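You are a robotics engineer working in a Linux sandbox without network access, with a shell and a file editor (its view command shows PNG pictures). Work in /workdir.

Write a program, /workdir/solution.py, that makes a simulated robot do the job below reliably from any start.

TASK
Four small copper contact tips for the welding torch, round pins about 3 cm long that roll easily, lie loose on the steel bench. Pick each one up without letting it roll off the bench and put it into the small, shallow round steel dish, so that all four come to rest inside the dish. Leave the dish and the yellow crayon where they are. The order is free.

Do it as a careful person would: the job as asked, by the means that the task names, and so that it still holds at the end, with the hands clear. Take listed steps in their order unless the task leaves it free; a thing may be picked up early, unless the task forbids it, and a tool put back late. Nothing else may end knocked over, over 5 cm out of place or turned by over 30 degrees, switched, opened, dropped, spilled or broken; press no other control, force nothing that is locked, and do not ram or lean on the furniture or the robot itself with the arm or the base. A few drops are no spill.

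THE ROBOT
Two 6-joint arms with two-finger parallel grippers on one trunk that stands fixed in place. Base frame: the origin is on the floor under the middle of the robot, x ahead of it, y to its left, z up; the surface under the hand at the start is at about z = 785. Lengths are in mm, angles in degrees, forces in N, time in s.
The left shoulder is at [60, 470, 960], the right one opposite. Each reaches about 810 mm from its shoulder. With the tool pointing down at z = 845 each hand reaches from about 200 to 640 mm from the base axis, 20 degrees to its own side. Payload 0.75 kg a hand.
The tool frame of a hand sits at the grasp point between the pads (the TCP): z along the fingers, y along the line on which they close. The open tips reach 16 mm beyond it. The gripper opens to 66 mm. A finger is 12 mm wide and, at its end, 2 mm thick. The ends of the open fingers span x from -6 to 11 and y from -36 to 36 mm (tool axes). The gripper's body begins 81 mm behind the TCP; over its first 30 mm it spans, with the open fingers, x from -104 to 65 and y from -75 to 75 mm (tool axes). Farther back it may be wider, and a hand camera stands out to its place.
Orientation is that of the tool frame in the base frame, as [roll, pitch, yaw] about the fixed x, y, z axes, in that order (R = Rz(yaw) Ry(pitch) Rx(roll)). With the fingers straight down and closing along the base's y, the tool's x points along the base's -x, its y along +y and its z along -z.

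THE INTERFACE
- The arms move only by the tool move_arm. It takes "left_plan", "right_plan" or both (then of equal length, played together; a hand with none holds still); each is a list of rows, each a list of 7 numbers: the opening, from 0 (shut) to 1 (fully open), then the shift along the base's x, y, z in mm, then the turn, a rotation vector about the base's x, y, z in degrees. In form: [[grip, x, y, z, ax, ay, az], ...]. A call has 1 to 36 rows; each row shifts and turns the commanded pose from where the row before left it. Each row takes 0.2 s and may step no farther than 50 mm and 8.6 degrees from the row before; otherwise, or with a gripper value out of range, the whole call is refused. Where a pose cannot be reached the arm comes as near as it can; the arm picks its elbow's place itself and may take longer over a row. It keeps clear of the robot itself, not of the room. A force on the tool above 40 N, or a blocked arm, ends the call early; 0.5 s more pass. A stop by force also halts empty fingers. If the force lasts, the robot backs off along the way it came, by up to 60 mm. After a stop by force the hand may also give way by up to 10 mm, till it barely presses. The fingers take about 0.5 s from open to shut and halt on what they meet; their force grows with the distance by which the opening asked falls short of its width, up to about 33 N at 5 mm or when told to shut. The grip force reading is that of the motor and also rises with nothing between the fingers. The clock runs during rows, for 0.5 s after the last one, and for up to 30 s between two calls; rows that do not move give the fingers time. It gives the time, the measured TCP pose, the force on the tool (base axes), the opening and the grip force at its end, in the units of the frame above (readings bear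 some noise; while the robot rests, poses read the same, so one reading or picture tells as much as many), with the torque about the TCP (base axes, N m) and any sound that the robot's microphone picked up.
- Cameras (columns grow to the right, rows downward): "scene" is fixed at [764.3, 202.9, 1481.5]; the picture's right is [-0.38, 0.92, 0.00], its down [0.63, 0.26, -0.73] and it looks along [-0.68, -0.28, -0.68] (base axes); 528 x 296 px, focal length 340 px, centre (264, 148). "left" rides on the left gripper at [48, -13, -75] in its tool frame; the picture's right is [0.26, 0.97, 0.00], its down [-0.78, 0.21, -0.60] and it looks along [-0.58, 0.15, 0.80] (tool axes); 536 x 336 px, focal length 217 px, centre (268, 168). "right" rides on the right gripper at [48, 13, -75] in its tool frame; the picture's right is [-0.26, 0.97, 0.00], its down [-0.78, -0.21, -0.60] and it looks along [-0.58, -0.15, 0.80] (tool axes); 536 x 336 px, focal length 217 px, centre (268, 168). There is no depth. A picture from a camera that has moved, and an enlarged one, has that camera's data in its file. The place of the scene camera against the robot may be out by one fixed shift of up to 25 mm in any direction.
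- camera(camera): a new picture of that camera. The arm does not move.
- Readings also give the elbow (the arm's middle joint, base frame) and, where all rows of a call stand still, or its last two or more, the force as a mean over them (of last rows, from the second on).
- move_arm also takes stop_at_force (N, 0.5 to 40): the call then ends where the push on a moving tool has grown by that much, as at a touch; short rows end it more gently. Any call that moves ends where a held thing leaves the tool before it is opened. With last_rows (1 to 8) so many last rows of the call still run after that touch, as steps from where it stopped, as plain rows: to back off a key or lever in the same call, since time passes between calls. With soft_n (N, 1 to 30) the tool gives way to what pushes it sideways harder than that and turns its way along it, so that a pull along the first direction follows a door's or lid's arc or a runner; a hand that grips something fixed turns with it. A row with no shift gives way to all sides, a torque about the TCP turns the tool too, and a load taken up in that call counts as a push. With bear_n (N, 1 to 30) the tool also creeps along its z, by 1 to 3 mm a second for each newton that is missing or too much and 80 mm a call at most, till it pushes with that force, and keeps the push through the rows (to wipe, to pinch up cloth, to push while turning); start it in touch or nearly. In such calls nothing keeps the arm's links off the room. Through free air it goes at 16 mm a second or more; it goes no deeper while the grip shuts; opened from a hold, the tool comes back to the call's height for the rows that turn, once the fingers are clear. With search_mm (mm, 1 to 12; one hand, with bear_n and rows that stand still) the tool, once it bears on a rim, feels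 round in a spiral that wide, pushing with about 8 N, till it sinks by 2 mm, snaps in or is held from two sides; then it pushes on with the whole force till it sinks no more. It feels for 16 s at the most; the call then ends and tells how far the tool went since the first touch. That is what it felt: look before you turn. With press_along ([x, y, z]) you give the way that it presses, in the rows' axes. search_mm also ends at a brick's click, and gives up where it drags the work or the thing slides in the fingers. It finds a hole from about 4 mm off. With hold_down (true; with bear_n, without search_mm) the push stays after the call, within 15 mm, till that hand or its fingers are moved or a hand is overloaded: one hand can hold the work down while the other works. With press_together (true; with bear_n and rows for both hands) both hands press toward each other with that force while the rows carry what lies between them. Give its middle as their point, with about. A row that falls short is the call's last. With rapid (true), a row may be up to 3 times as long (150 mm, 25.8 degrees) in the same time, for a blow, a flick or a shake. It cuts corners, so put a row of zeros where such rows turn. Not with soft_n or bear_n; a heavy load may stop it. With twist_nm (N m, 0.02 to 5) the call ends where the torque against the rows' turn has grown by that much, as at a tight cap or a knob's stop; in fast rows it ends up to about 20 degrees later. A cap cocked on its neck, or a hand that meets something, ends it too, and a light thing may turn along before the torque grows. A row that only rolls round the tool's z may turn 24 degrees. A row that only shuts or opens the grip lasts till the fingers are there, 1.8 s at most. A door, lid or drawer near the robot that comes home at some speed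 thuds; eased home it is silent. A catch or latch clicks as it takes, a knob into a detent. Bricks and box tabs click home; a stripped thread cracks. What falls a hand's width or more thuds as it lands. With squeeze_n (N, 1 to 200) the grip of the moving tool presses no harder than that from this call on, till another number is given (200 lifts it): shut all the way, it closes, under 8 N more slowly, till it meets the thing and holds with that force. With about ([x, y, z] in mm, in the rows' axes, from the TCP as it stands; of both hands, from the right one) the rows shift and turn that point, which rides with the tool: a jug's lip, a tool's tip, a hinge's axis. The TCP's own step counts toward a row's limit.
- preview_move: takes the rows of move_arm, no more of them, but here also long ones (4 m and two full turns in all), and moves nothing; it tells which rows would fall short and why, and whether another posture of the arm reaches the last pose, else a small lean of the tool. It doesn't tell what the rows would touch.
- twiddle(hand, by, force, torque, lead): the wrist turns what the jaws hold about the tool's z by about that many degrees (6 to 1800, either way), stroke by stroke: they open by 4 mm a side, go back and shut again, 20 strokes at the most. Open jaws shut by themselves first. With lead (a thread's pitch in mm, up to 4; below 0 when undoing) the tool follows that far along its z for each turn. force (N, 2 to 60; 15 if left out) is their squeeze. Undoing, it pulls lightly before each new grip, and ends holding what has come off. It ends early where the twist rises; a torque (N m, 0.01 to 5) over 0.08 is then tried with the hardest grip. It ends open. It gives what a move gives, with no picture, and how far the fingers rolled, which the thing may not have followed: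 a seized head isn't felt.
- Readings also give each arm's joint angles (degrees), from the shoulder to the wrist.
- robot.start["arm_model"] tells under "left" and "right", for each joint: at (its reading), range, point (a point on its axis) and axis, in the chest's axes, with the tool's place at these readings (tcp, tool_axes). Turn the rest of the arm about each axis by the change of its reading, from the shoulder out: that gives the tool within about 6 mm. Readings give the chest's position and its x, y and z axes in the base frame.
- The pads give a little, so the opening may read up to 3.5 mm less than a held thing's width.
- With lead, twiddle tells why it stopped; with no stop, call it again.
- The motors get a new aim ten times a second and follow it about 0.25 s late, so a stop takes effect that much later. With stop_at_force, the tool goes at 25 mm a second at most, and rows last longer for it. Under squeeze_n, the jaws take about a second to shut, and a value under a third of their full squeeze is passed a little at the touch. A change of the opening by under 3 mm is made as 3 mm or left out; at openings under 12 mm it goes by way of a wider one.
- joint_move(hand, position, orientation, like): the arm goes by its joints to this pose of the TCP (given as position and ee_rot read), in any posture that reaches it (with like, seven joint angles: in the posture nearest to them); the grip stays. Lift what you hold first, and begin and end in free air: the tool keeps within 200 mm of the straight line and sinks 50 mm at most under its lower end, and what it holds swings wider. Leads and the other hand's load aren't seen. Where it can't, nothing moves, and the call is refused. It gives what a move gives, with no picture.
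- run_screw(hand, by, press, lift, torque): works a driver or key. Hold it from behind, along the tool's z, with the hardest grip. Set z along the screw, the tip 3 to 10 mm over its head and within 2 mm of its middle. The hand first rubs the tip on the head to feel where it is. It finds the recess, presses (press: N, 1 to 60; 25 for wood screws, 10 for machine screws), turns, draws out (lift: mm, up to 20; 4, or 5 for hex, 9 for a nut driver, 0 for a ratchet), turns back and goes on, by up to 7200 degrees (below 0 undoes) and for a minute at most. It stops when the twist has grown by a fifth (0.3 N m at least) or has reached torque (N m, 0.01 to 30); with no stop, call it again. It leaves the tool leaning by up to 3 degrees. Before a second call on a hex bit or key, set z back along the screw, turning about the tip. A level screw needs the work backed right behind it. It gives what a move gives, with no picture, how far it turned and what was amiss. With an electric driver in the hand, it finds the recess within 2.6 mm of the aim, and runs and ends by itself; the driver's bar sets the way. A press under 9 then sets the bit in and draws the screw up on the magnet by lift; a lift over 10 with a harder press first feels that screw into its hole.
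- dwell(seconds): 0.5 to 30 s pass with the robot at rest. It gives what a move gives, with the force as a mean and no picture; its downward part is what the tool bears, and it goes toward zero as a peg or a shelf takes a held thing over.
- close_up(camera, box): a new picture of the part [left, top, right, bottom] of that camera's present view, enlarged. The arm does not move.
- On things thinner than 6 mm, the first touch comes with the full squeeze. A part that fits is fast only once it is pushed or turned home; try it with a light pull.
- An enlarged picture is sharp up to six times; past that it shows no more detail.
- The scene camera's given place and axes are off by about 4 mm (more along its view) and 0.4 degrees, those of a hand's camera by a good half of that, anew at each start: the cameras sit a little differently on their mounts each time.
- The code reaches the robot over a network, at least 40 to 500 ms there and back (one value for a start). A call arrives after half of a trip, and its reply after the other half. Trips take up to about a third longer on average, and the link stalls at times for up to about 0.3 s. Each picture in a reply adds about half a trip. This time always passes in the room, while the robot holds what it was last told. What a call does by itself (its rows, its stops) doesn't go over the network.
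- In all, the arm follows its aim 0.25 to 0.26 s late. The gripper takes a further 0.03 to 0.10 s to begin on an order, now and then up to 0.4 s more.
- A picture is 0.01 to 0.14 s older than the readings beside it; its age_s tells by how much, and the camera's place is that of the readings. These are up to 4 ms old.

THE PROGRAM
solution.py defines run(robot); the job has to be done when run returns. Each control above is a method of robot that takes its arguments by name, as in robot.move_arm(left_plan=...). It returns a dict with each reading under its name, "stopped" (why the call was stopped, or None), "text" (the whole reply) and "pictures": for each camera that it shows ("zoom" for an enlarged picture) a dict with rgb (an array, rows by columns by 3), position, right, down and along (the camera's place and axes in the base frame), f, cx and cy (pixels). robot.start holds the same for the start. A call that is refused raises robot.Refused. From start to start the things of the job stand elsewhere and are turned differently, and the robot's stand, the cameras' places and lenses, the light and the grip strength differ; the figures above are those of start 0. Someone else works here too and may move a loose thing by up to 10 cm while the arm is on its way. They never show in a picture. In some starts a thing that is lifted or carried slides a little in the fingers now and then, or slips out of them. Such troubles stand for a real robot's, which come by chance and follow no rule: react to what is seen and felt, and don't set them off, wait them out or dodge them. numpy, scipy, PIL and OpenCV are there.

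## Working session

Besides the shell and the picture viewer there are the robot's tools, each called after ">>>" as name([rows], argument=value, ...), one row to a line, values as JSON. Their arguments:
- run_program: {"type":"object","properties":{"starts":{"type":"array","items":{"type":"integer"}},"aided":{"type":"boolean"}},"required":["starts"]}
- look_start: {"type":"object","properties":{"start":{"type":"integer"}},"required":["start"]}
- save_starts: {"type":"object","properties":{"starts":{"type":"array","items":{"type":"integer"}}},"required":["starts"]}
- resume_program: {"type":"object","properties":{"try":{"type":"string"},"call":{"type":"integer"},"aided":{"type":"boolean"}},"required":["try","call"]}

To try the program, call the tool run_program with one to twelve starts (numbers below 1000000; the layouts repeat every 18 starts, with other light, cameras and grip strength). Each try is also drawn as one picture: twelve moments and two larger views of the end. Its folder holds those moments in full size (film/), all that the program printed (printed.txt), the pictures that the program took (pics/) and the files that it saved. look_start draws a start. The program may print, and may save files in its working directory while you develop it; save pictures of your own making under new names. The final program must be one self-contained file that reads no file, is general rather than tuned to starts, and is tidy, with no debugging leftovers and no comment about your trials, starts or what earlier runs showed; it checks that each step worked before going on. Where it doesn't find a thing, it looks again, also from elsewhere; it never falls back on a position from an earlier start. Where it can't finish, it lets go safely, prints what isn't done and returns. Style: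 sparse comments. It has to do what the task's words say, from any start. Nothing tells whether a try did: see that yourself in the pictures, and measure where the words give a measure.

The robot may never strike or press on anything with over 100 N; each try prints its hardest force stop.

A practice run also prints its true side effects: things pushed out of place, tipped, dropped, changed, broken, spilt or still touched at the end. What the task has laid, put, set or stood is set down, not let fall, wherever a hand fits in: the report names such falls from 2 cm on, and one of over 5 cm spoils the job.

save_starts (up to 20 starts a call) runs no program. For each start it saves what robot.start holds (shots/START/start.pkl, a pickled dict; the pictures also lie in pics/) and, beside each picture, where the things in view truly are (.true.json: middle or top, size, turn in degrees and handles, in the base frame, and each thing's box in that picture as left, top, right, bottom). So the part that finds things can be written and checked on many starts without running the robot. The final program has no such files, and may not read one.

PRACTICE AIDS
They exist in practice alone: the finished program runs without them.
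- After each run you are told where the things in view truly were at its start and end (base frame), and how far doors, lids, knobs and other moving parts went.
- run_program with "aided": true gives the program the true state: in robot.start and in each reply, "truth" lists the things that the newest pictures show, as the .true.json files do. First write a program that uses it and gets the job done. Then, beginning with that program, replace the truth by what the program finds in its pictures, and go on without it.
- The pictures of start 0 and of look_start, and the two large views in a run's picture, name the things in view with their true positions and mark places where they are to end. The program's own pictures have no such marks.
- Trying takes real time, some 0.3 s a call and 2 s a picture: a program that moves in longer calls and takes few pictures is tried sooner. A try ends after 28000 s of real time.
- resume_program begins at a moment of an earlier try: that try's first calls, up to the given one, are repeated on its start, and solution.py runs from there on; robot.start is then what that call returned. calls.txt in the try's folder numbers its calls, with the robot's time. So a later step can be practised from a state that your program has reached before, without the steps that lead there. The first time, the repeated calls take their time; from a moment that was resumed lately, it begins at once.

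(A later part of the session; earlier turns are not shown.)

View /workdir/pics/mleft.png

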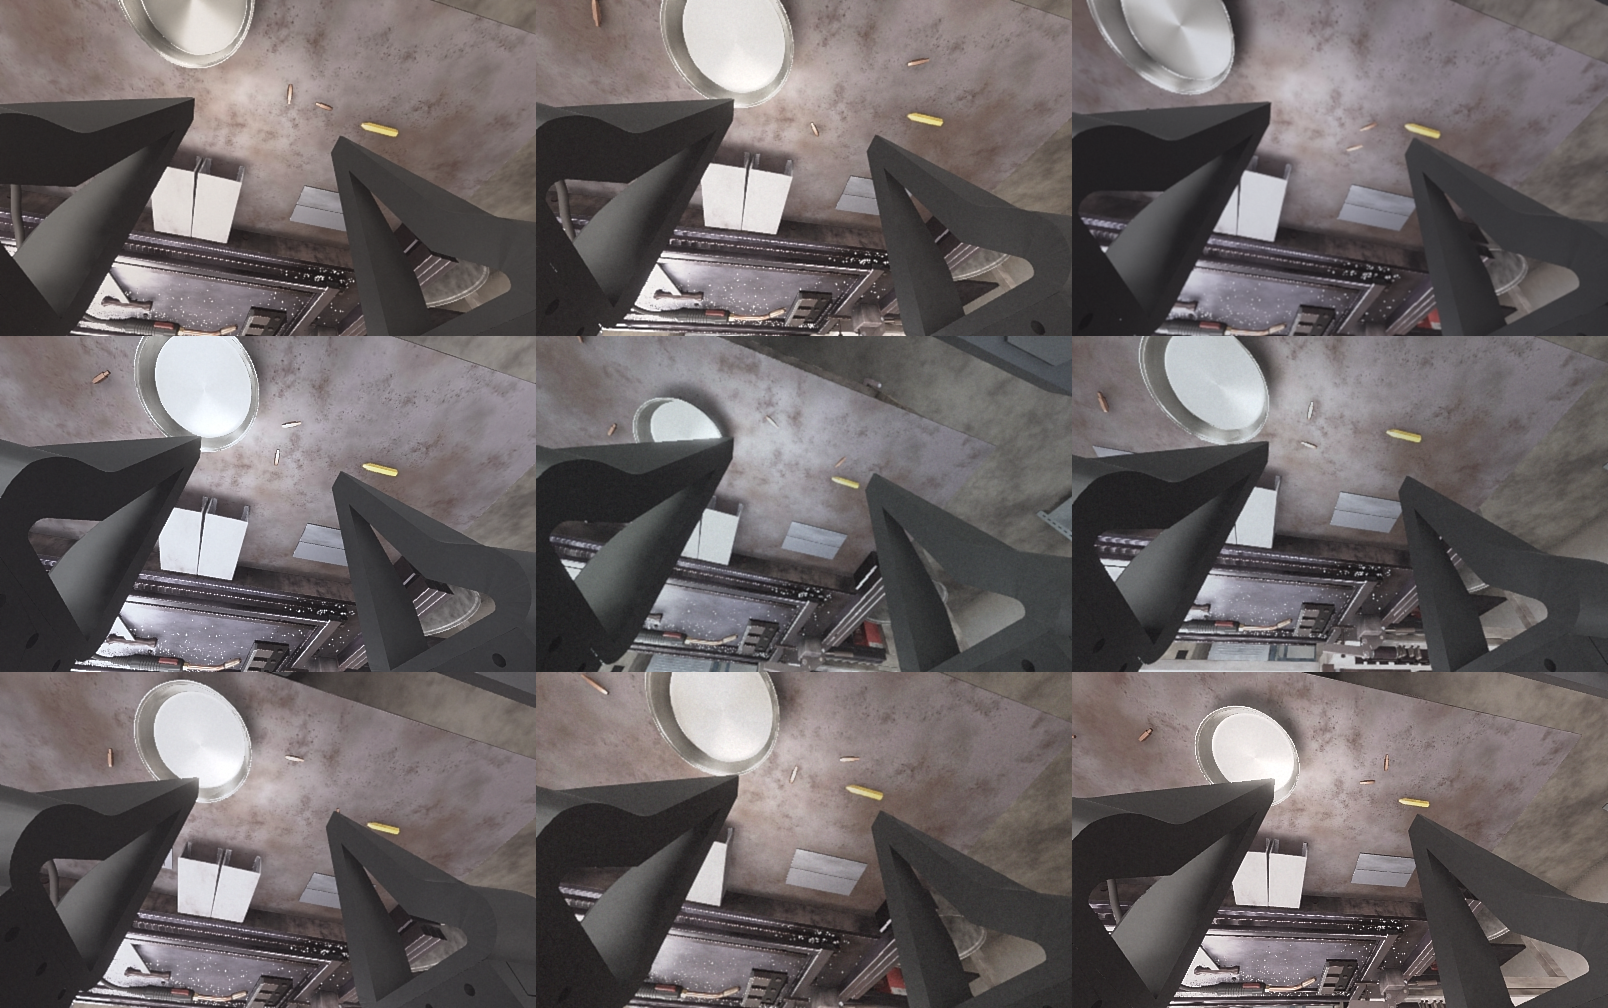

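View /workdir/pics/mright.png

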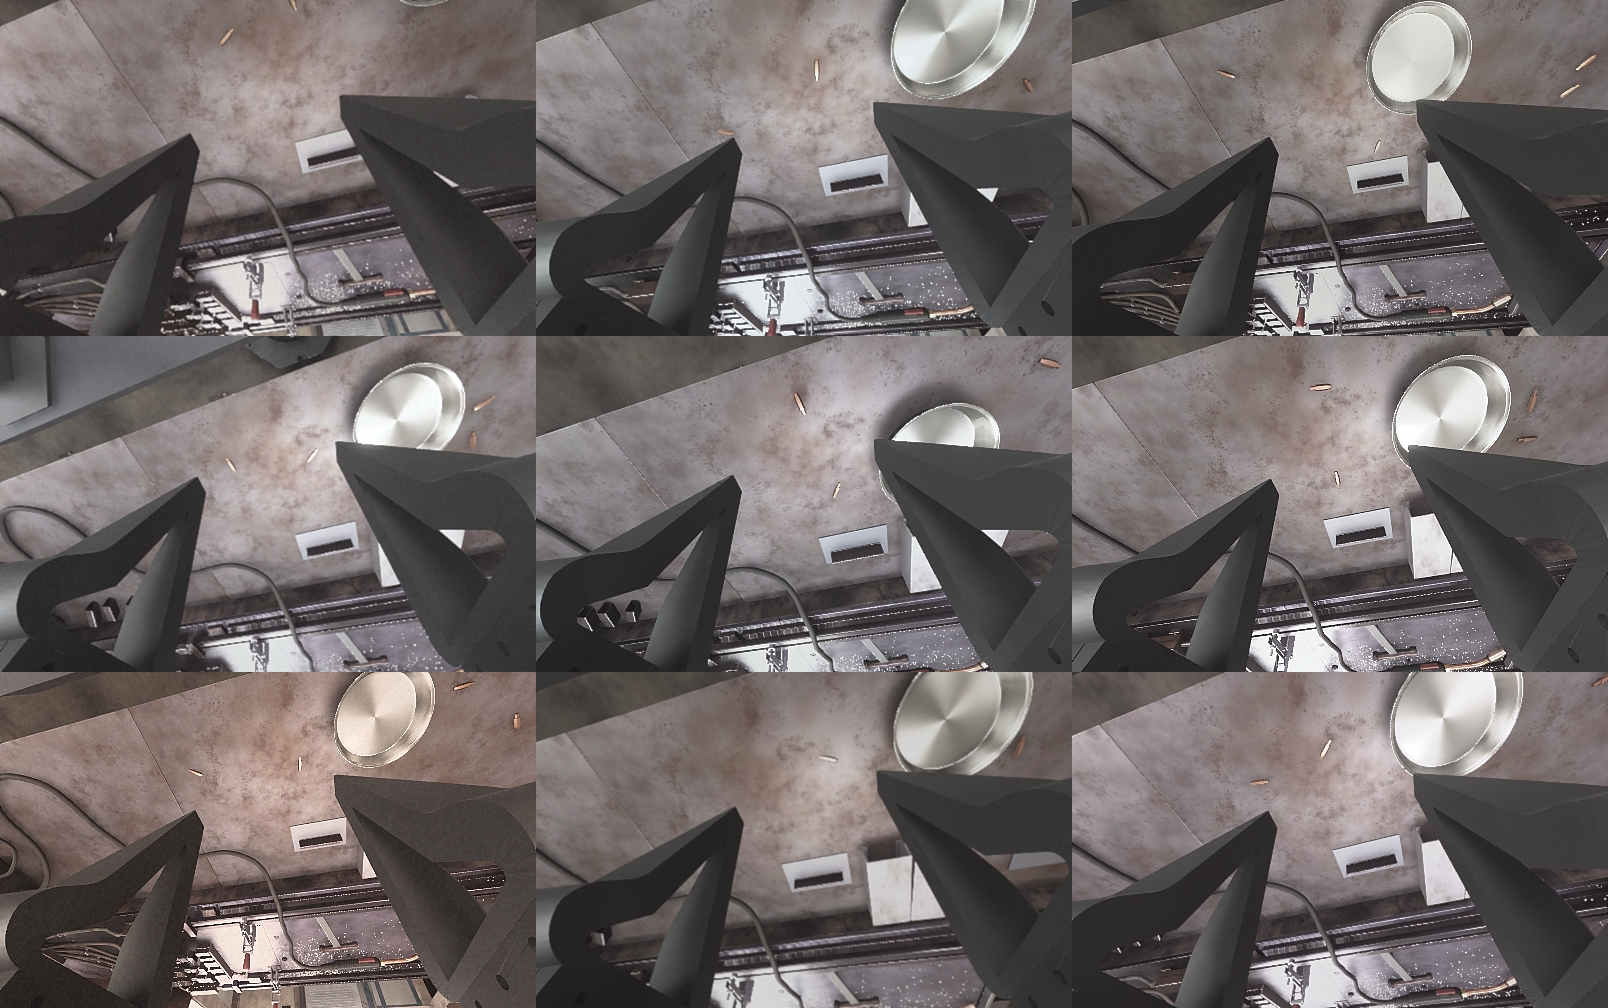

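```bash
cd /workdir; cat > solution.py <<'EOF'
import numpy as np, pickle, time
from scipy.spatial.transform import Rotation as Rot
LOG=[]
def show(tag,r,h):
    LOG.append((tag,r))
    print(tag,r['time_s'],r[h+'_position'],r[h+'_ee_rot'],'F',r[h+'_contact_force'],'gap',r[h+'_finger_gap'],r[h+'_grasp_force'],r['stopped'],list(r.get('pictures',{})))
def run(robot):
    s=robot.start
    print(s['truth'] if 'truth' in s else None)
    r=robot.close_up(camera='scene',box=[264,200,440,296]); LOG.append(('z',r)); print(r['text'], r.keys(), {k:(v if k!='rgb' else v.shape) for k,v in r['pictures']['zoom'].items()})
    r=robot.close_up(camera='scene',box=[290,240,378,289]); LOG.append(('z',r))
    r=robot.close_up(camera='scene',box=[130,150,306,249]); LOG.append(('z',r))
    h='left'
    def mv(tag,d,n,g=0.5,rot=(0,0,0),**k):
        rows=[[g]+[x/n for x in d]+[x/n for x in rot]]*n
        r=robot.move_arm(left_plan=rows,**k); show(tag,r,h); return r
    r=mv('a',(38,32,-100),5); print(r['text'])
    r=mv('still',(0,0,0),2)
    r=mv('still',(0,0,0),2)
    r=mv('b',(0,0,-60),4,rot=(0,0,13))
    r=robot.camera(camera='left'); LOG.append(('cam',r)); print(r['text'])
    r=mv('c',(0,0,-40),4)
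    r=robot.camera(camera='left'); LOG.append(('cam',r))
    for i in range(16):
        r=mv('d',(0,0,-3),1)
    r=robot.camera(camera='left'); LOG.append(('cam',r))
    r=mv('shut',(0,0,0),4,g=0)
    r=robot.camera(camera='left'); LOG.append(('cam',r))
    r=mv('up',(0,0,30),4,g=0)
    r=robot.camera(camera='left'); LOG.append(('cam',r))
    r=mv('down',(0,0,-40),10,g=0,stop_at_force=5); print(r['text'])
    r=mv('still',(0,0,0),2,g=0)
    r=mv('open',(0,0,0),3,g=0.3)
    r=mv('up',(0,0,60),4,g=0.3)
    pickle.dump(LOG,open('log.pkl','wb'))
EOF
```

```text
(no output)
```

>>> run_program(starts=[0], aided=true)

```text
start 0: the program ran to its end; ended at 35 s after 35 calls; force stops 0; side effects: none; picture: runs/002_start0/film.png
truly, at the start (base frame, mm): contact tip middle [382.0, 192.0, 788.0], turned 84.0 degrees; tip dish middle [292.0, -8.0, 806.0], turned -3.0 degrees; contact tip middle [377.0, 136.0, 788.0], turned -167.0 degrees; contact tip middle [314.0, -174.0, 788.0], turned -167.0 degrees; contact tip middle [330.0, -272.0, 788.0], turned -63.0 degrees; yellow marking crayon middle [395.0, 290.0, 790.0], turned -90.0 degrees; channel offcut middle [610.0, 56.0, 810.0], turned -92.0 degrees; angle bracket middle [587.0, -150.0, 804.0], turned -90.0 degrees; fillet base plate middle [570.0, -150.0, 787.0], turned -90.0 degrees; channel offcut middle [610.0, -21.0, 810.0], turned -90.0 degrees; butt joint plate middle [564.0, 290.0, 787.0], turned -90.0 degrees; butt joint plate middle [616.0, 290.0, 787.0], turned -90.0 degrees
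truly, at the end (base frame, mm): contact tip middle [382.0, 192.0, 788.0], turned 84.0 degrees; tip dish middle [292.0, -8.0, 806.0], turned -3.0 degrees; contact tip middle [372.0, 139.0, 788.0], turned -167.0 degrees; contact tip middle [314.0, -174.0, 788.0], turned -167.0 degrees; contact tip middle [330.0, -272.0, 788.0], turned -63.0 degrees; yellow marking crayon middle [395.0, 290.0, 790.0], turned -90.0 degrees; butt joint plate middle [564.0, 290.0, 787.0], turned -90.0 degrees; channel offcut middle [610.0, 56.0, 810.0], turned -92.0 degrees; channel offcut middle [610.0, -21.0, 810.0], turned -90.0 degrees; butt joint plate middle [616.0, 290.0, 787.0], turned -90.0 degrees; fillet base plate middle [570.0, -150.0, 787.0], turned -90.0 degrees; angle bracket middle [587.0, -150.0, 804.0], turned -90.0 degrees
 -167.1] F [3.3, -2.9, 6.1] gap 33.1 0.1 None []
d 16.9 [376.5, 136.5, 826.4] [180.0, -0.1, -167.1] F [1.8, -2.3, 6.1] gap 33.1 0.1 None []
d 17.8 [376.0, 137.0, 823.2] [179.9, -0.1, -167.1] F [3.4, -2.2, 5.5] gap 33.1 0.1 None []
d 18.8 [376.2, 137.0, 820.0] [179.9, -0.1, -167.1] F [2.1, -3.4, 5.1] gap 33.1 0.0 None []
d 19.8 [376.2, 136.9, 817.3] [179.9, -0.1, -167.1] F [2.3, -2.1, 6.3] gap 33.1 0.0 None []
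d 20.7 [376.0, 137.0, 814.4] [180.0, 0.0, -167.1] F [2.9, -2.9, 6.0] gap 33.1 0.0 None []
d 21.7 [376.2, 136.8, 810.9] [179.9, -0.1, -167.1] F [3.3, -3.4, 6.2] gap 33.1 0.1 None []
d 22.6 [376.0, 136.9, 808.3] [179.9, -0.1, -167.1] F [2.9, -3.9, 6.0] gap 33.1 0.0 None []
d 23.6 [376.2, 137.1, 804.4] [179.9, -0.1, -167.1] F [2.9, -3.0, 6.0] gap 33.1 0.0 None []
d 24.5 [376.2, 137.1, 801.7] [180.0, 0.0, -167.1] F [1.2, -2.0, 5.4] gap 33.1 0.1 None []
shut 26.6 [376.4, 137.2, 800.8] [-180.0, 0.2, -167.0] F [6.1, -4.9, 7.0] gap 6.2 33.2 None []
up 28.6 [370.3, 143.4, 809.5] [177.8, -1.1, -167.0] F [-1.1, 1.6, -9.4] gap 6.2 32.6 None []
down 30.4 [371.0, 142.7, 810.4] [178.0, -0.9, -167.1] F [-1.5, 2.7, 0.8] gap 6.2 32.9 stopped in row 3 (left hand): the force on the tool changed by as much as was asked; the commanded pose now lies on the row's line, as far along as the tool got []
time_s: 30.4
left_position: [371.0, 142.7, 810.4]
left_ee_rot: [178.0, -0.9, -167.1]
left_contact_force: [-1.5, 2.7, 0.8]
left_torque: [-0.3, -0.19, 0.03]
left_finger_gap: 6.2
left_grasp_force: 32.9
left_joint angles: [46.6, 32.7, 0.0, 91.9, -0.2, 57.6, 59.6]
left_elbow: [205.9, 316.0, 1180.0]
right_position: [351.0, -228.5, 1076.5]
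right_ee_rot: [-179.6, -0.5, -180.0]
right_contact_force: [0.4, -1.0, -0.7]
right_torque: [-0.04, -0.05, -0.02]
right_finger_gap: 65.9
right_grasp_force: 0.1
right_joint angles: [39.7, 4.2, 0.0, 81.8, 0.1, 94.7, 39.6]
right_elbow: [121.9, -418.0, 1255.0]
left joints allow a turn about the tool's z of: [230.0, -110.0]
chest position: [0.1, 0.0, 959.9]
chest axes: [[1.0, 0.0, 0.0], [0.0, 1.0, 0.0], [0.0, 0.0, 1.0]]
stopped in row 3 (left hand): the force on the tool changed by as much as was asked; the commanded pose now lies on the row's line, as far along as the tool got
still 31.7 [371.0, 142.7, 810.4] [178.0, -0.9, -167.1] F [-1.9, 1.9, -0.3] gap 6.2 33.2 None []
open 33.2 [371.1, 142.8, 810.4] [177.9, -0.9, -167.1] F [-0.9, 1.0, -0.1] gap 19.5 0.1 None []
up 34.8 [368.1, 145.7, 856.7] [176.4, -1.8, -167.1] F [-0.7, 1.0, -9.9] gap 19.5 0.1 None []
```

```bash
cd /workdir; ls runs/002_start0 runs/002_start0/pics; cut -c1-400 runs/002_start0/printed.txt | head -70; cat runs/002_start0/calls.txt | head -8
```

```text
runs/002_start0:
calls.txt
film
film.png
log.pkl
pics
printed.txt
solution.py

runs/002_start0/pics:
000_left.json
000_left.png
000_right.json
000_right.png
000_scene.json
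000_scene.png
001_zoom.json
001_zoom.png
002_zoom.json
002_zoom.png
003_zoom.json
003_zoom.png
009_left.json
009_left.png
011_left.json
011_left.png
031_left.json
031_left.png
033_left.json
033_left.png
036_left.json
036_left.png
[{'name': 'contact tip', 'centre': [382.0, 192.0, 788.0], 'size': [28.0, 8.0, 7.0], 'yaw': 84.0, 'tilt': 0, 'foot_top_z': [785.0, 792.0]}, {'name': 'tip dish', 'centre': [292.0, -8.0, 806.0], 'size': [150.0, 146.0, 42.0], 'yaw': -3.0, 'tilt': 0, 'foot_top_z': [785.0, 827.0]}, {'name': 'contact tip', 'centre': [377.0, 136.0, 788.0], 'size': [28.0, 8.0, 7.0], 'yaw': -167.0, 'tilt': 0, 'foot_top_z': 
3.00 times; it has an f, cx and cy of its own dict_keys(['stopped', 'text', '3.00 times; it has an f, cx and cy of its own', 'truth', 'pictures']) {'position': array([ 764.3,  202.9, 1481.5]), 'right': array([-0.3847,  0.9231,  0.    ]), 'down': array([ 0.6278,  0.2616, -0.7331]), 'along': array([-0.6767, -0.282 , -0.6801]), 'f': 1020.2, 'cx': 0.0, 'cy': -148.0, 'age_s': 0.096, 'rgb': (296, 528, 3
a 2.8 [374.7, 136.6, 950.7] [-180.0, 0.1, 179.8] F [1.7, -3.5, 6.0] gap 33.1 0.0 None []
time_s: 2.8
left_position: [374.7, 136.6, 950.7]
left_ee_rot: [-180.0, 0.1, 179.8]
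left_contact_force: [1.7, -3.5, 6.0]
left_torque: [0.26, 0.15, 0.01]
left_finger_gap: 33.1
left_grasp_force: 0.0
left_joint angles: [46.7, 21.6, 0.0, 81.1, 0.0, 77.2, 46.4]
left_elbow: [173.8, 348.9, 1216.9]
right_position: [350.6, -228.3, 1076.2]
right_ee_rot: [-179.6, -0.5, -179.9]
right_contact_force: [-2.5, -1.2, -2.7]
right_torque: [-0.01, -0.18, -0.02]
right_finger_gap: 65.9
right_grasp_force: 0.0
right_joint angles: [39.7, 4.1, 0.0, 81.9, 0.0, 94.7, 39.6]
right_elbow: [121.9, -418.0, 1255.0]
left joints allow a turn about the tool's z of: [220.0, -120.0]
chest position: [0.1, 0.0, 959.9]
chest axes: [[1.0, 0.0, 0.0], [0.0, 1.0, 0.0], [0.0, 0.0, 1.0]]
still 4.0 [374.8, 137.1, 949.3] [-180.0, 0.0, 179.8] F [1.5, -3.2, 5.4] gap 33.1 0.0 None []
still 5.1 [374.8, 137.3, 948.9] [179.9, -0.1, 179.8] F [0.7, -1.6, 5.8] gap 33.1 0.1 None []
b 6.7 [375.5, 137.0, 891.2] [-180.0, -0.1, -167.3] F [1.7, -3.3, 5.5] gap 33.1 0.2 None []
taken
c 8.6 [375.3, 137.4, 850.6] [180.0, -0.1, -167.1] F [2.9, -2.7, 5.5] gap 33.1 0.0 None []
d 9.9 [375.3, 137.5, 846.9] [179.8, -0.2, -167.1] F [-1.2, -0.4, 4.7] gap 33.1 0.1 None []
d 11.0 [375.7, 137.0, 844.6] [180.0, -0.1, -167.1] F [3.7, -3.9, 6.0] gap 33.1 0.1 None []
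d 11.9 [376.0, 136.8, 841.6] [180.0, -0.1, -167.1] F [3.6, -2.7, 5.0] gap 33.1 0.0 None []
d 12.9 [376.1, 136.7, 837.8] [180.0, -0.1, -167.1] F [3.0, -2.7, 5.7] gap 33.1 0.0 None []
d 13.9 [376.3, 136.6, 835.3] [179.9, -0.1, -167.1] F [2.6, -3.0, 6.2] gap 33.1 0.2 None []
d 14.9 [376.4, 136.4, 832.3] [180.0, -0.1, -167.1] F [2.0, -2.5, 5.7] gap 33.1 0.1 None []
d 15.9 [376.9, 136.4, 829.6] [180.0, 0.0, -167.1] F [3.3, -2.9, 6.1] gap 33.1 0.1 None []
d 16.9 [376.5, 136.5, 826.4] [180.0, -0.1, -167.1] F [1.8, -2.3, 6.1] gap 33.1 0.1 None []
d 17.8 [376.0, 137.0, 823.2] [179.9, -0.1, -167.1] F [3.4, -2.2, 5.5] gap 33.1 0.1 None []
d 18.8 [376.2, 137.0, 820.0] [179.9, -0.1, -167.1] F [2.1, -3.4, 5.1] gap 33.1 0.0 None []
d 19.8 [376.2, 136.9, 817.3] [179.9, -0.1, -167.1] F [2.3, -2.1, 6.3] gap 33.1 0.0 None []
d 20.7 [376.0, 137.0, 814.4] [180.0, 0.0, -167.1] F [2.9, -2.9, 6.0] gap 33.1 0.0 None []
d 21.7 [376.2, 136.8, 810.9] [179.9, -0.1, -167.1] F [3.3, -3.4, 6.2] gap 33.1 0.1 None []
d 22.6 [376.0, 136.9, 808.3] [179.9, -0.1, -167.1] F [2.9, -3.9, 6.0] gap 33.1 0.0 None []
d 23.6 [376.2, 137.1, 804.4] [179.9, -0.1, -167.1] F [2.9, -3.0, 6.0] gap 33.1 0.0 None []
d 24.5 [376.2, 137.1, 801.7] [180.0, 0.0, -167.1] F [1.2, -2.0, 5.4] gap 33.1 0.1 None []
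shut 26.6 [376.4, 137.2, 800.8] [-180.0, 0.2, -167.0] F [6.1, -4.9, 7.0] gap 6.2 33.2 None []
up 28.6 [370.3, 143.4, 809.5] [177.8, -1.1, -167.0] F [-1.1, 1.6, -9.4] gap 6.2 32.6 None []
down 30.4 [371.0, 142.7, 810.4] [178.0, -0.9, -167.1] F [-1.5, 2.7, 0.8] gap 6.2 32.9 stopped in row 3 (left hand): the force on the tool changed by as much as was asked; the commanded pose now lies on the row's line, as far along as the tool got []
time_s: 30.4
left_position: [371.0, 142.7, 810.4]
left_ee_rot: [178.0, -0.9, -167.1]
left_contact_force: [-1.5, 2.7, 0.8]
left_torque: [-0.3, -0.19, 0.03]
left_finger_gap: 6.2
left_grasp_force: 32.9
left_joint angles: [46.6, 32.7, 0.0, 91.9, -0.2, 57.6, 59.6]
left_elbow: [205.9, 316.0, 1180.0]
right_position: [351.0, -228.5, 1076.5]
right_ee_rot: [-179.6, -0.5, -180.0]
right_contact_force: [0.4, -1.0, -0.7]
right_torque: [-0.04, -0.05, -0.02]
right_finger_gap: 65.9
right_grasp_force: 0.1
right_joint angles: [39.7, 4.2, 0.0, 81.8, 0.1, 94.7, 39.6]
right_elbow: [121.9, -418.0, 1255.0]
left joints allow a turn about the tool's z of: [230.0, -110.0]
chest position: [0.1, 0.0, 959.9]
chest axes: [[1.0, 0.0, 0.0], [0.0, 1.0, 0.0], [0.0, 0.0, 1.0]]
stopped in row 3 (left hand): the force on the tool changed by as much as was asked; the commanded pose now lies on the row's line, as far along as the tool got
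still 31.7 [371.0, 142.7, 810.4] [178.0, -0.9, -167.1] F [-1.9, 1.9, -0.3] gap 6.2 33.2 None []
open 33.2 [371.1, 142.8, 810.4] [177.9, -0.9, -167.1] F [-0.9, 1.0, -0.1] gap 19.5 0.1 None []
1 0.2 s close_up
2 0.6 s close_up
3 0.9 s close_up
4 2.8 s move_arm
5 4.0 s move_arm
6 5.1 s move_arm
7 6.7 s move_arm
8 6.9 s camera
```

View /workdir/runs/002_start0/film.png

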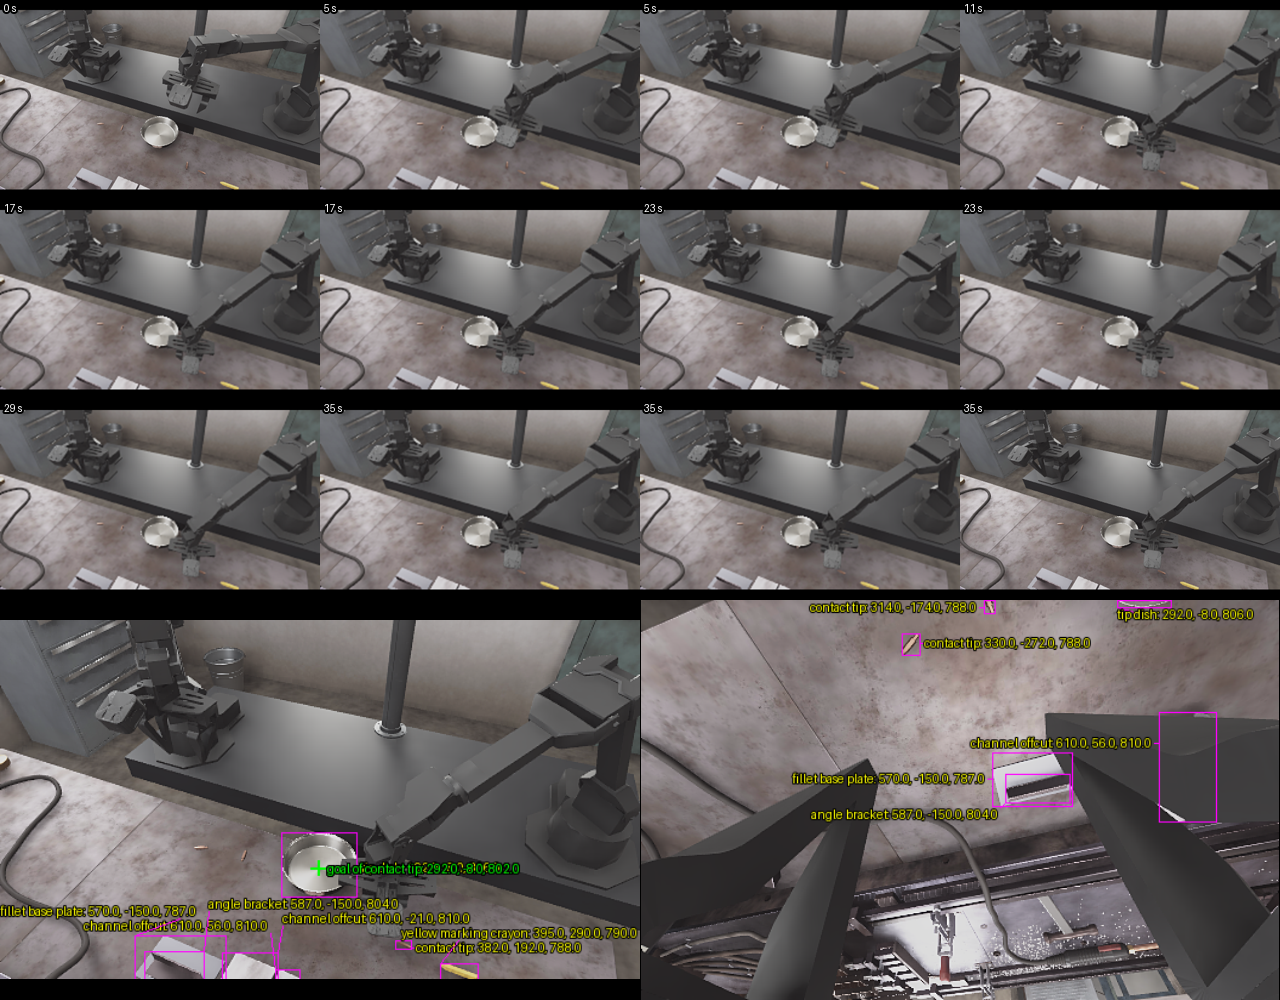

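```bash
cd /workdir; cat > mont.py <<'EOF'
import sys,cv2,numpy as np
def mont(ims,out,cols=3,size=None):
    ims=[cv2.imread(i) if isinstance(i,str) else i for i in ims]
    if size: ims=[cv2.resize(i,size,interpolation=cv2.INTER_AREA) for i in ims]
    H=max(i.shape[0] for i in ims);W=max(i.shape[1] for i in ims)
    rows=(len(ims)+cols-1)//cols
    m=np.zeros((rows*H,cols*W,3),np.uint8)
    for k,i in enumerate(ims): m[k//cols*H:k//cols*H+i.shape[0],k%cols*W:k%cols*W+i.shape[1]]=i
    cv2.imwrite(out,m)
if __name__=='__main__': mont(sys.argv[3:],sys.argv[1],int(sys.argv[2]))
EOF
cd runs/002_start0/pics; python3 /workdir/mont.py /workdir/pics/a.png 3 00[123]_zoom.png 009_left.png 01*left.png 03*left.png
```

```text
(no output)
```

View /workdir/pics/a.png

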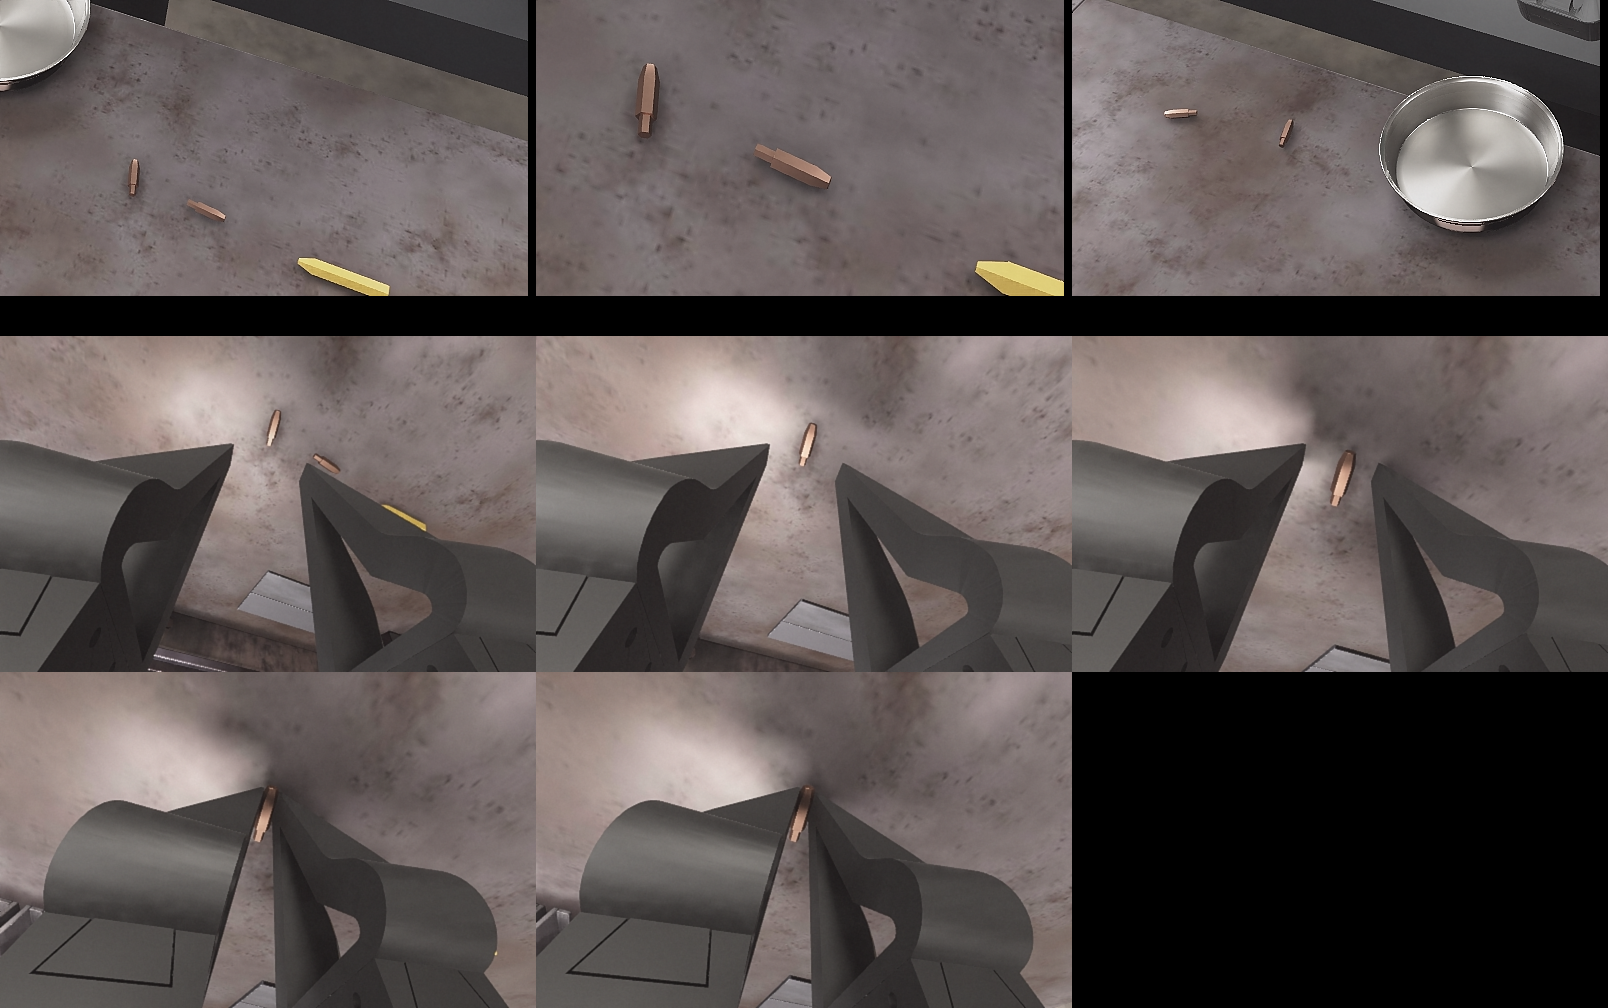

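```bash
cd /workdir; cat > solution.py <<'EOF'
import numpy as np, pickle, time
from scipy.spatial.transform import Rotation as Rot
LOG=[]
BENCH=785.
def tool(yaw, lean=None):
    R=Rot.from_euler('z',yaw,degrees=True).as_matrix()@np.diag([-1.,1,-1])
    return R
class Arm:
    def __init__(s,robot,h):
        s.robot=robot; s.h=h; s.grip=1.; s.read(robot.start)
        s.sh=np.array(robot.start['arm_model'][h]['point'][1])+robot.start['chest position']
        s.cp=s.p.copy(); s.cR=s.R.copy()
    def read(s,r):
        h=s.h
        s.p=np.array(r[h+'_position']); s.R=Rot.from_euler('xyz',r[h+'_ee_rot'],degrees=True).as_matrix()
        s.gap=r[h+'_finger_gap']; s.F=np.array(r[h+'_contact_force']); s.r=r
    def step(s,d,w=(0,0,0),grip=None,speed=40,n=1,tag='',**k):
        d=np.array(d,float);w=np.array(w,float)
        if grip is not None: s.grip=grip/66
        n=int(max(n,np.ceil(np.linalg.norm(d)/speed),np.ceil(np.linalg.norm(w)/8)))
        rows=[[s.grip]+list(map(float,d/n))+list(map(float,w/n))]*n
        r=s.robot.move_arm(**{s.h+'_plan':rows},**k); s.read(r)
        s.cp=s.cp+d; s.cR=Rot.from_rotvec(w,degrees=True).as_matrix()@s.cR
        LOG.append(('move',s.h,tag,d,w,r))
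        print(s.h[0],tag,r['time_s'],'d',d.round(1),'p',s.p,r[s.h+'_ee_rot'],'F',s.F,'gap',s.gap,(r['stopped'] or '')[:90])
        return r
    def goto(s,p,R,tol=3,tries=3,**k):
        for i in range(tries):
            d=np.array(p)-s.p; w=Rot.from_matrix(R@s.R.T).as_rotvec(degrees=True)
            if i and np.linalg.norm(d)<tol and np.linalg.norm(w)<2: break
            s.step(d,w,**k)
    def lean(s,p,R,reach=570):
        u=np.array(p)-s.sh; u[2]=0; u/=np.linalg.norm(u)
        for a in range(0,30):
            Q=Rot.from_rotvec(np.cross(u,[0,0,1])*a,degrees=True).as_matrix()@R
            if np.linalg.norm(p-200*Q[:,2]-s.sh)<reach: break
        print('lean',a)
        return Q
def pic(robot,cam,tag,box=None,arm=None):
    r=robot.camera(camera=cam) if box is None else robot.close_up(camera=cam,box=[int(b) for b in box])
    p=list(r['pictures'].values())[0]
    LOG.append(('pic',cam,tag,p,r.get('truth'),arm.r if arm else None))
    return p,r.get('truth')
def proj(c,P):
    d=np.array(P)-c['position']; z=d@c['along']
    return np.array([c['cx']+c['f']*(d@c['right'])/z,c['cy']+c['f']*(d@c['down'])/z])
def around(c,P,zoom):
    H,W=c['rgb'].shape[:2]; u,v=proj(c,P); w,h=W/zoom,H/zoom
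    l=np.clip(u-w/2,0,W-w); t=np.clip(v-h/2,0,H-h)
    return [l,t,l+w,t+h]
def run(robot):
    try: work(robot)
    finally: pickle.dump(LOG,open('log.pkl','wb'))
def work(robot):
    s=robot.start
    LOG.append(('start',s))
    A={h:Arm(robot,h) for h in('left','right')}
    T=s['truth']
    pins=[t for t in T if t['name']=='contact tip']
    dish=np.array([t for t in T if t['name']=='tip dish'][0]['centre'])
    sc=s['pictures']['scene']
    def park(a):
        a.goto([230,np.sign(a.sh[1])*330,1080],tool(0),tries=1,tag='park',grip=66)
    for a in A.values(): park(a)
    for v in (98,197):
        for u in (0,176,352): pic(robot,'scene','tile',[u,v,u+176,v+99])
    for k,t in enumerate(sorted(pins,key=lambda t:t['centre'][1])):
        c=np.array(t['centre'])
        a=min(A.values(),key=lambda a:np.linalg.norm(a.sh-c))
        if k and a is not last: park(last)
        last=a
        yaw=(t['yaw']+90)%180-90
        R=tool(yaw)
        a.goto([c[0],c[1],BENCH+16+130],R,tries=1,tag='high',grip=30)
        cam,tr=pic(robot,a.h,'high',arm=a)
        now=[x for x in tr if x['name']=='contact tip']
        if now:
            t2=min(now,key=lambda x:np.linalg.norm(x['centre']-c)); 
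            if np.linalg.norm(t2['centre']-c)>3: print('MOVED',c,t2)
            c=np.array(t2['centre']); yaw=(t2['yaw']+90)%180-90; R=tool(yaw)
        a.goto([c[0],c[1],BENCH+16+75],R,tries=1,tag='mid')
        pic(robot,a.h,'mid',box=[134,0,402,168],arm=a)
        a.goto([c[0],c[1],BENCH+16+25],R,tries=2,tag='low')
        pic(robot,a.h,'low',box=[179,56,357,168],arm=a)
        a.step([0,0,-45],speed=5,stop_at_force=4,tag='touch')
        pic(robot,a.h,'touch',box=[179,76,357,188],arm=a)
        a.step([0,0,0],grip=0,n=3,tag='shut')
        a.step([0,0,80],speed=20,tag='lift')
        pic(robot,a.h,'held',box=[179,76,357,188],arm=a)
        d=dish+np.array([[15,0,0],[-15,0,0],[15,0,0],[-15,0,0]][k])+np.array([0,np.sign(a.sh[1])*15,0])
        d[2]=BENCH+16+25
        R=a.lean(d,R)
        a.goto([d[0],d[1],BENCH+16+75],R,tries=2,tag='over')
        pic(robot,a.h,'over',arm=a)
        a.goto([d[0],d[1],BENCH+16+40],R,tries=1,tag='in')
        a.step([0,0,-60],speed=5,stop_at_force=4,tag='touch2')
        a.step([0,0,0],grip=18,n=4,tag='open')
        a.step([0,0,130],speed=20,tag='up')
        pic(robot,a.h,'after',arm=a)
    park(last)
    pic(robot,'scene','dish',around(sc,dish,4))
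EOF
```

```text
(no output)
```

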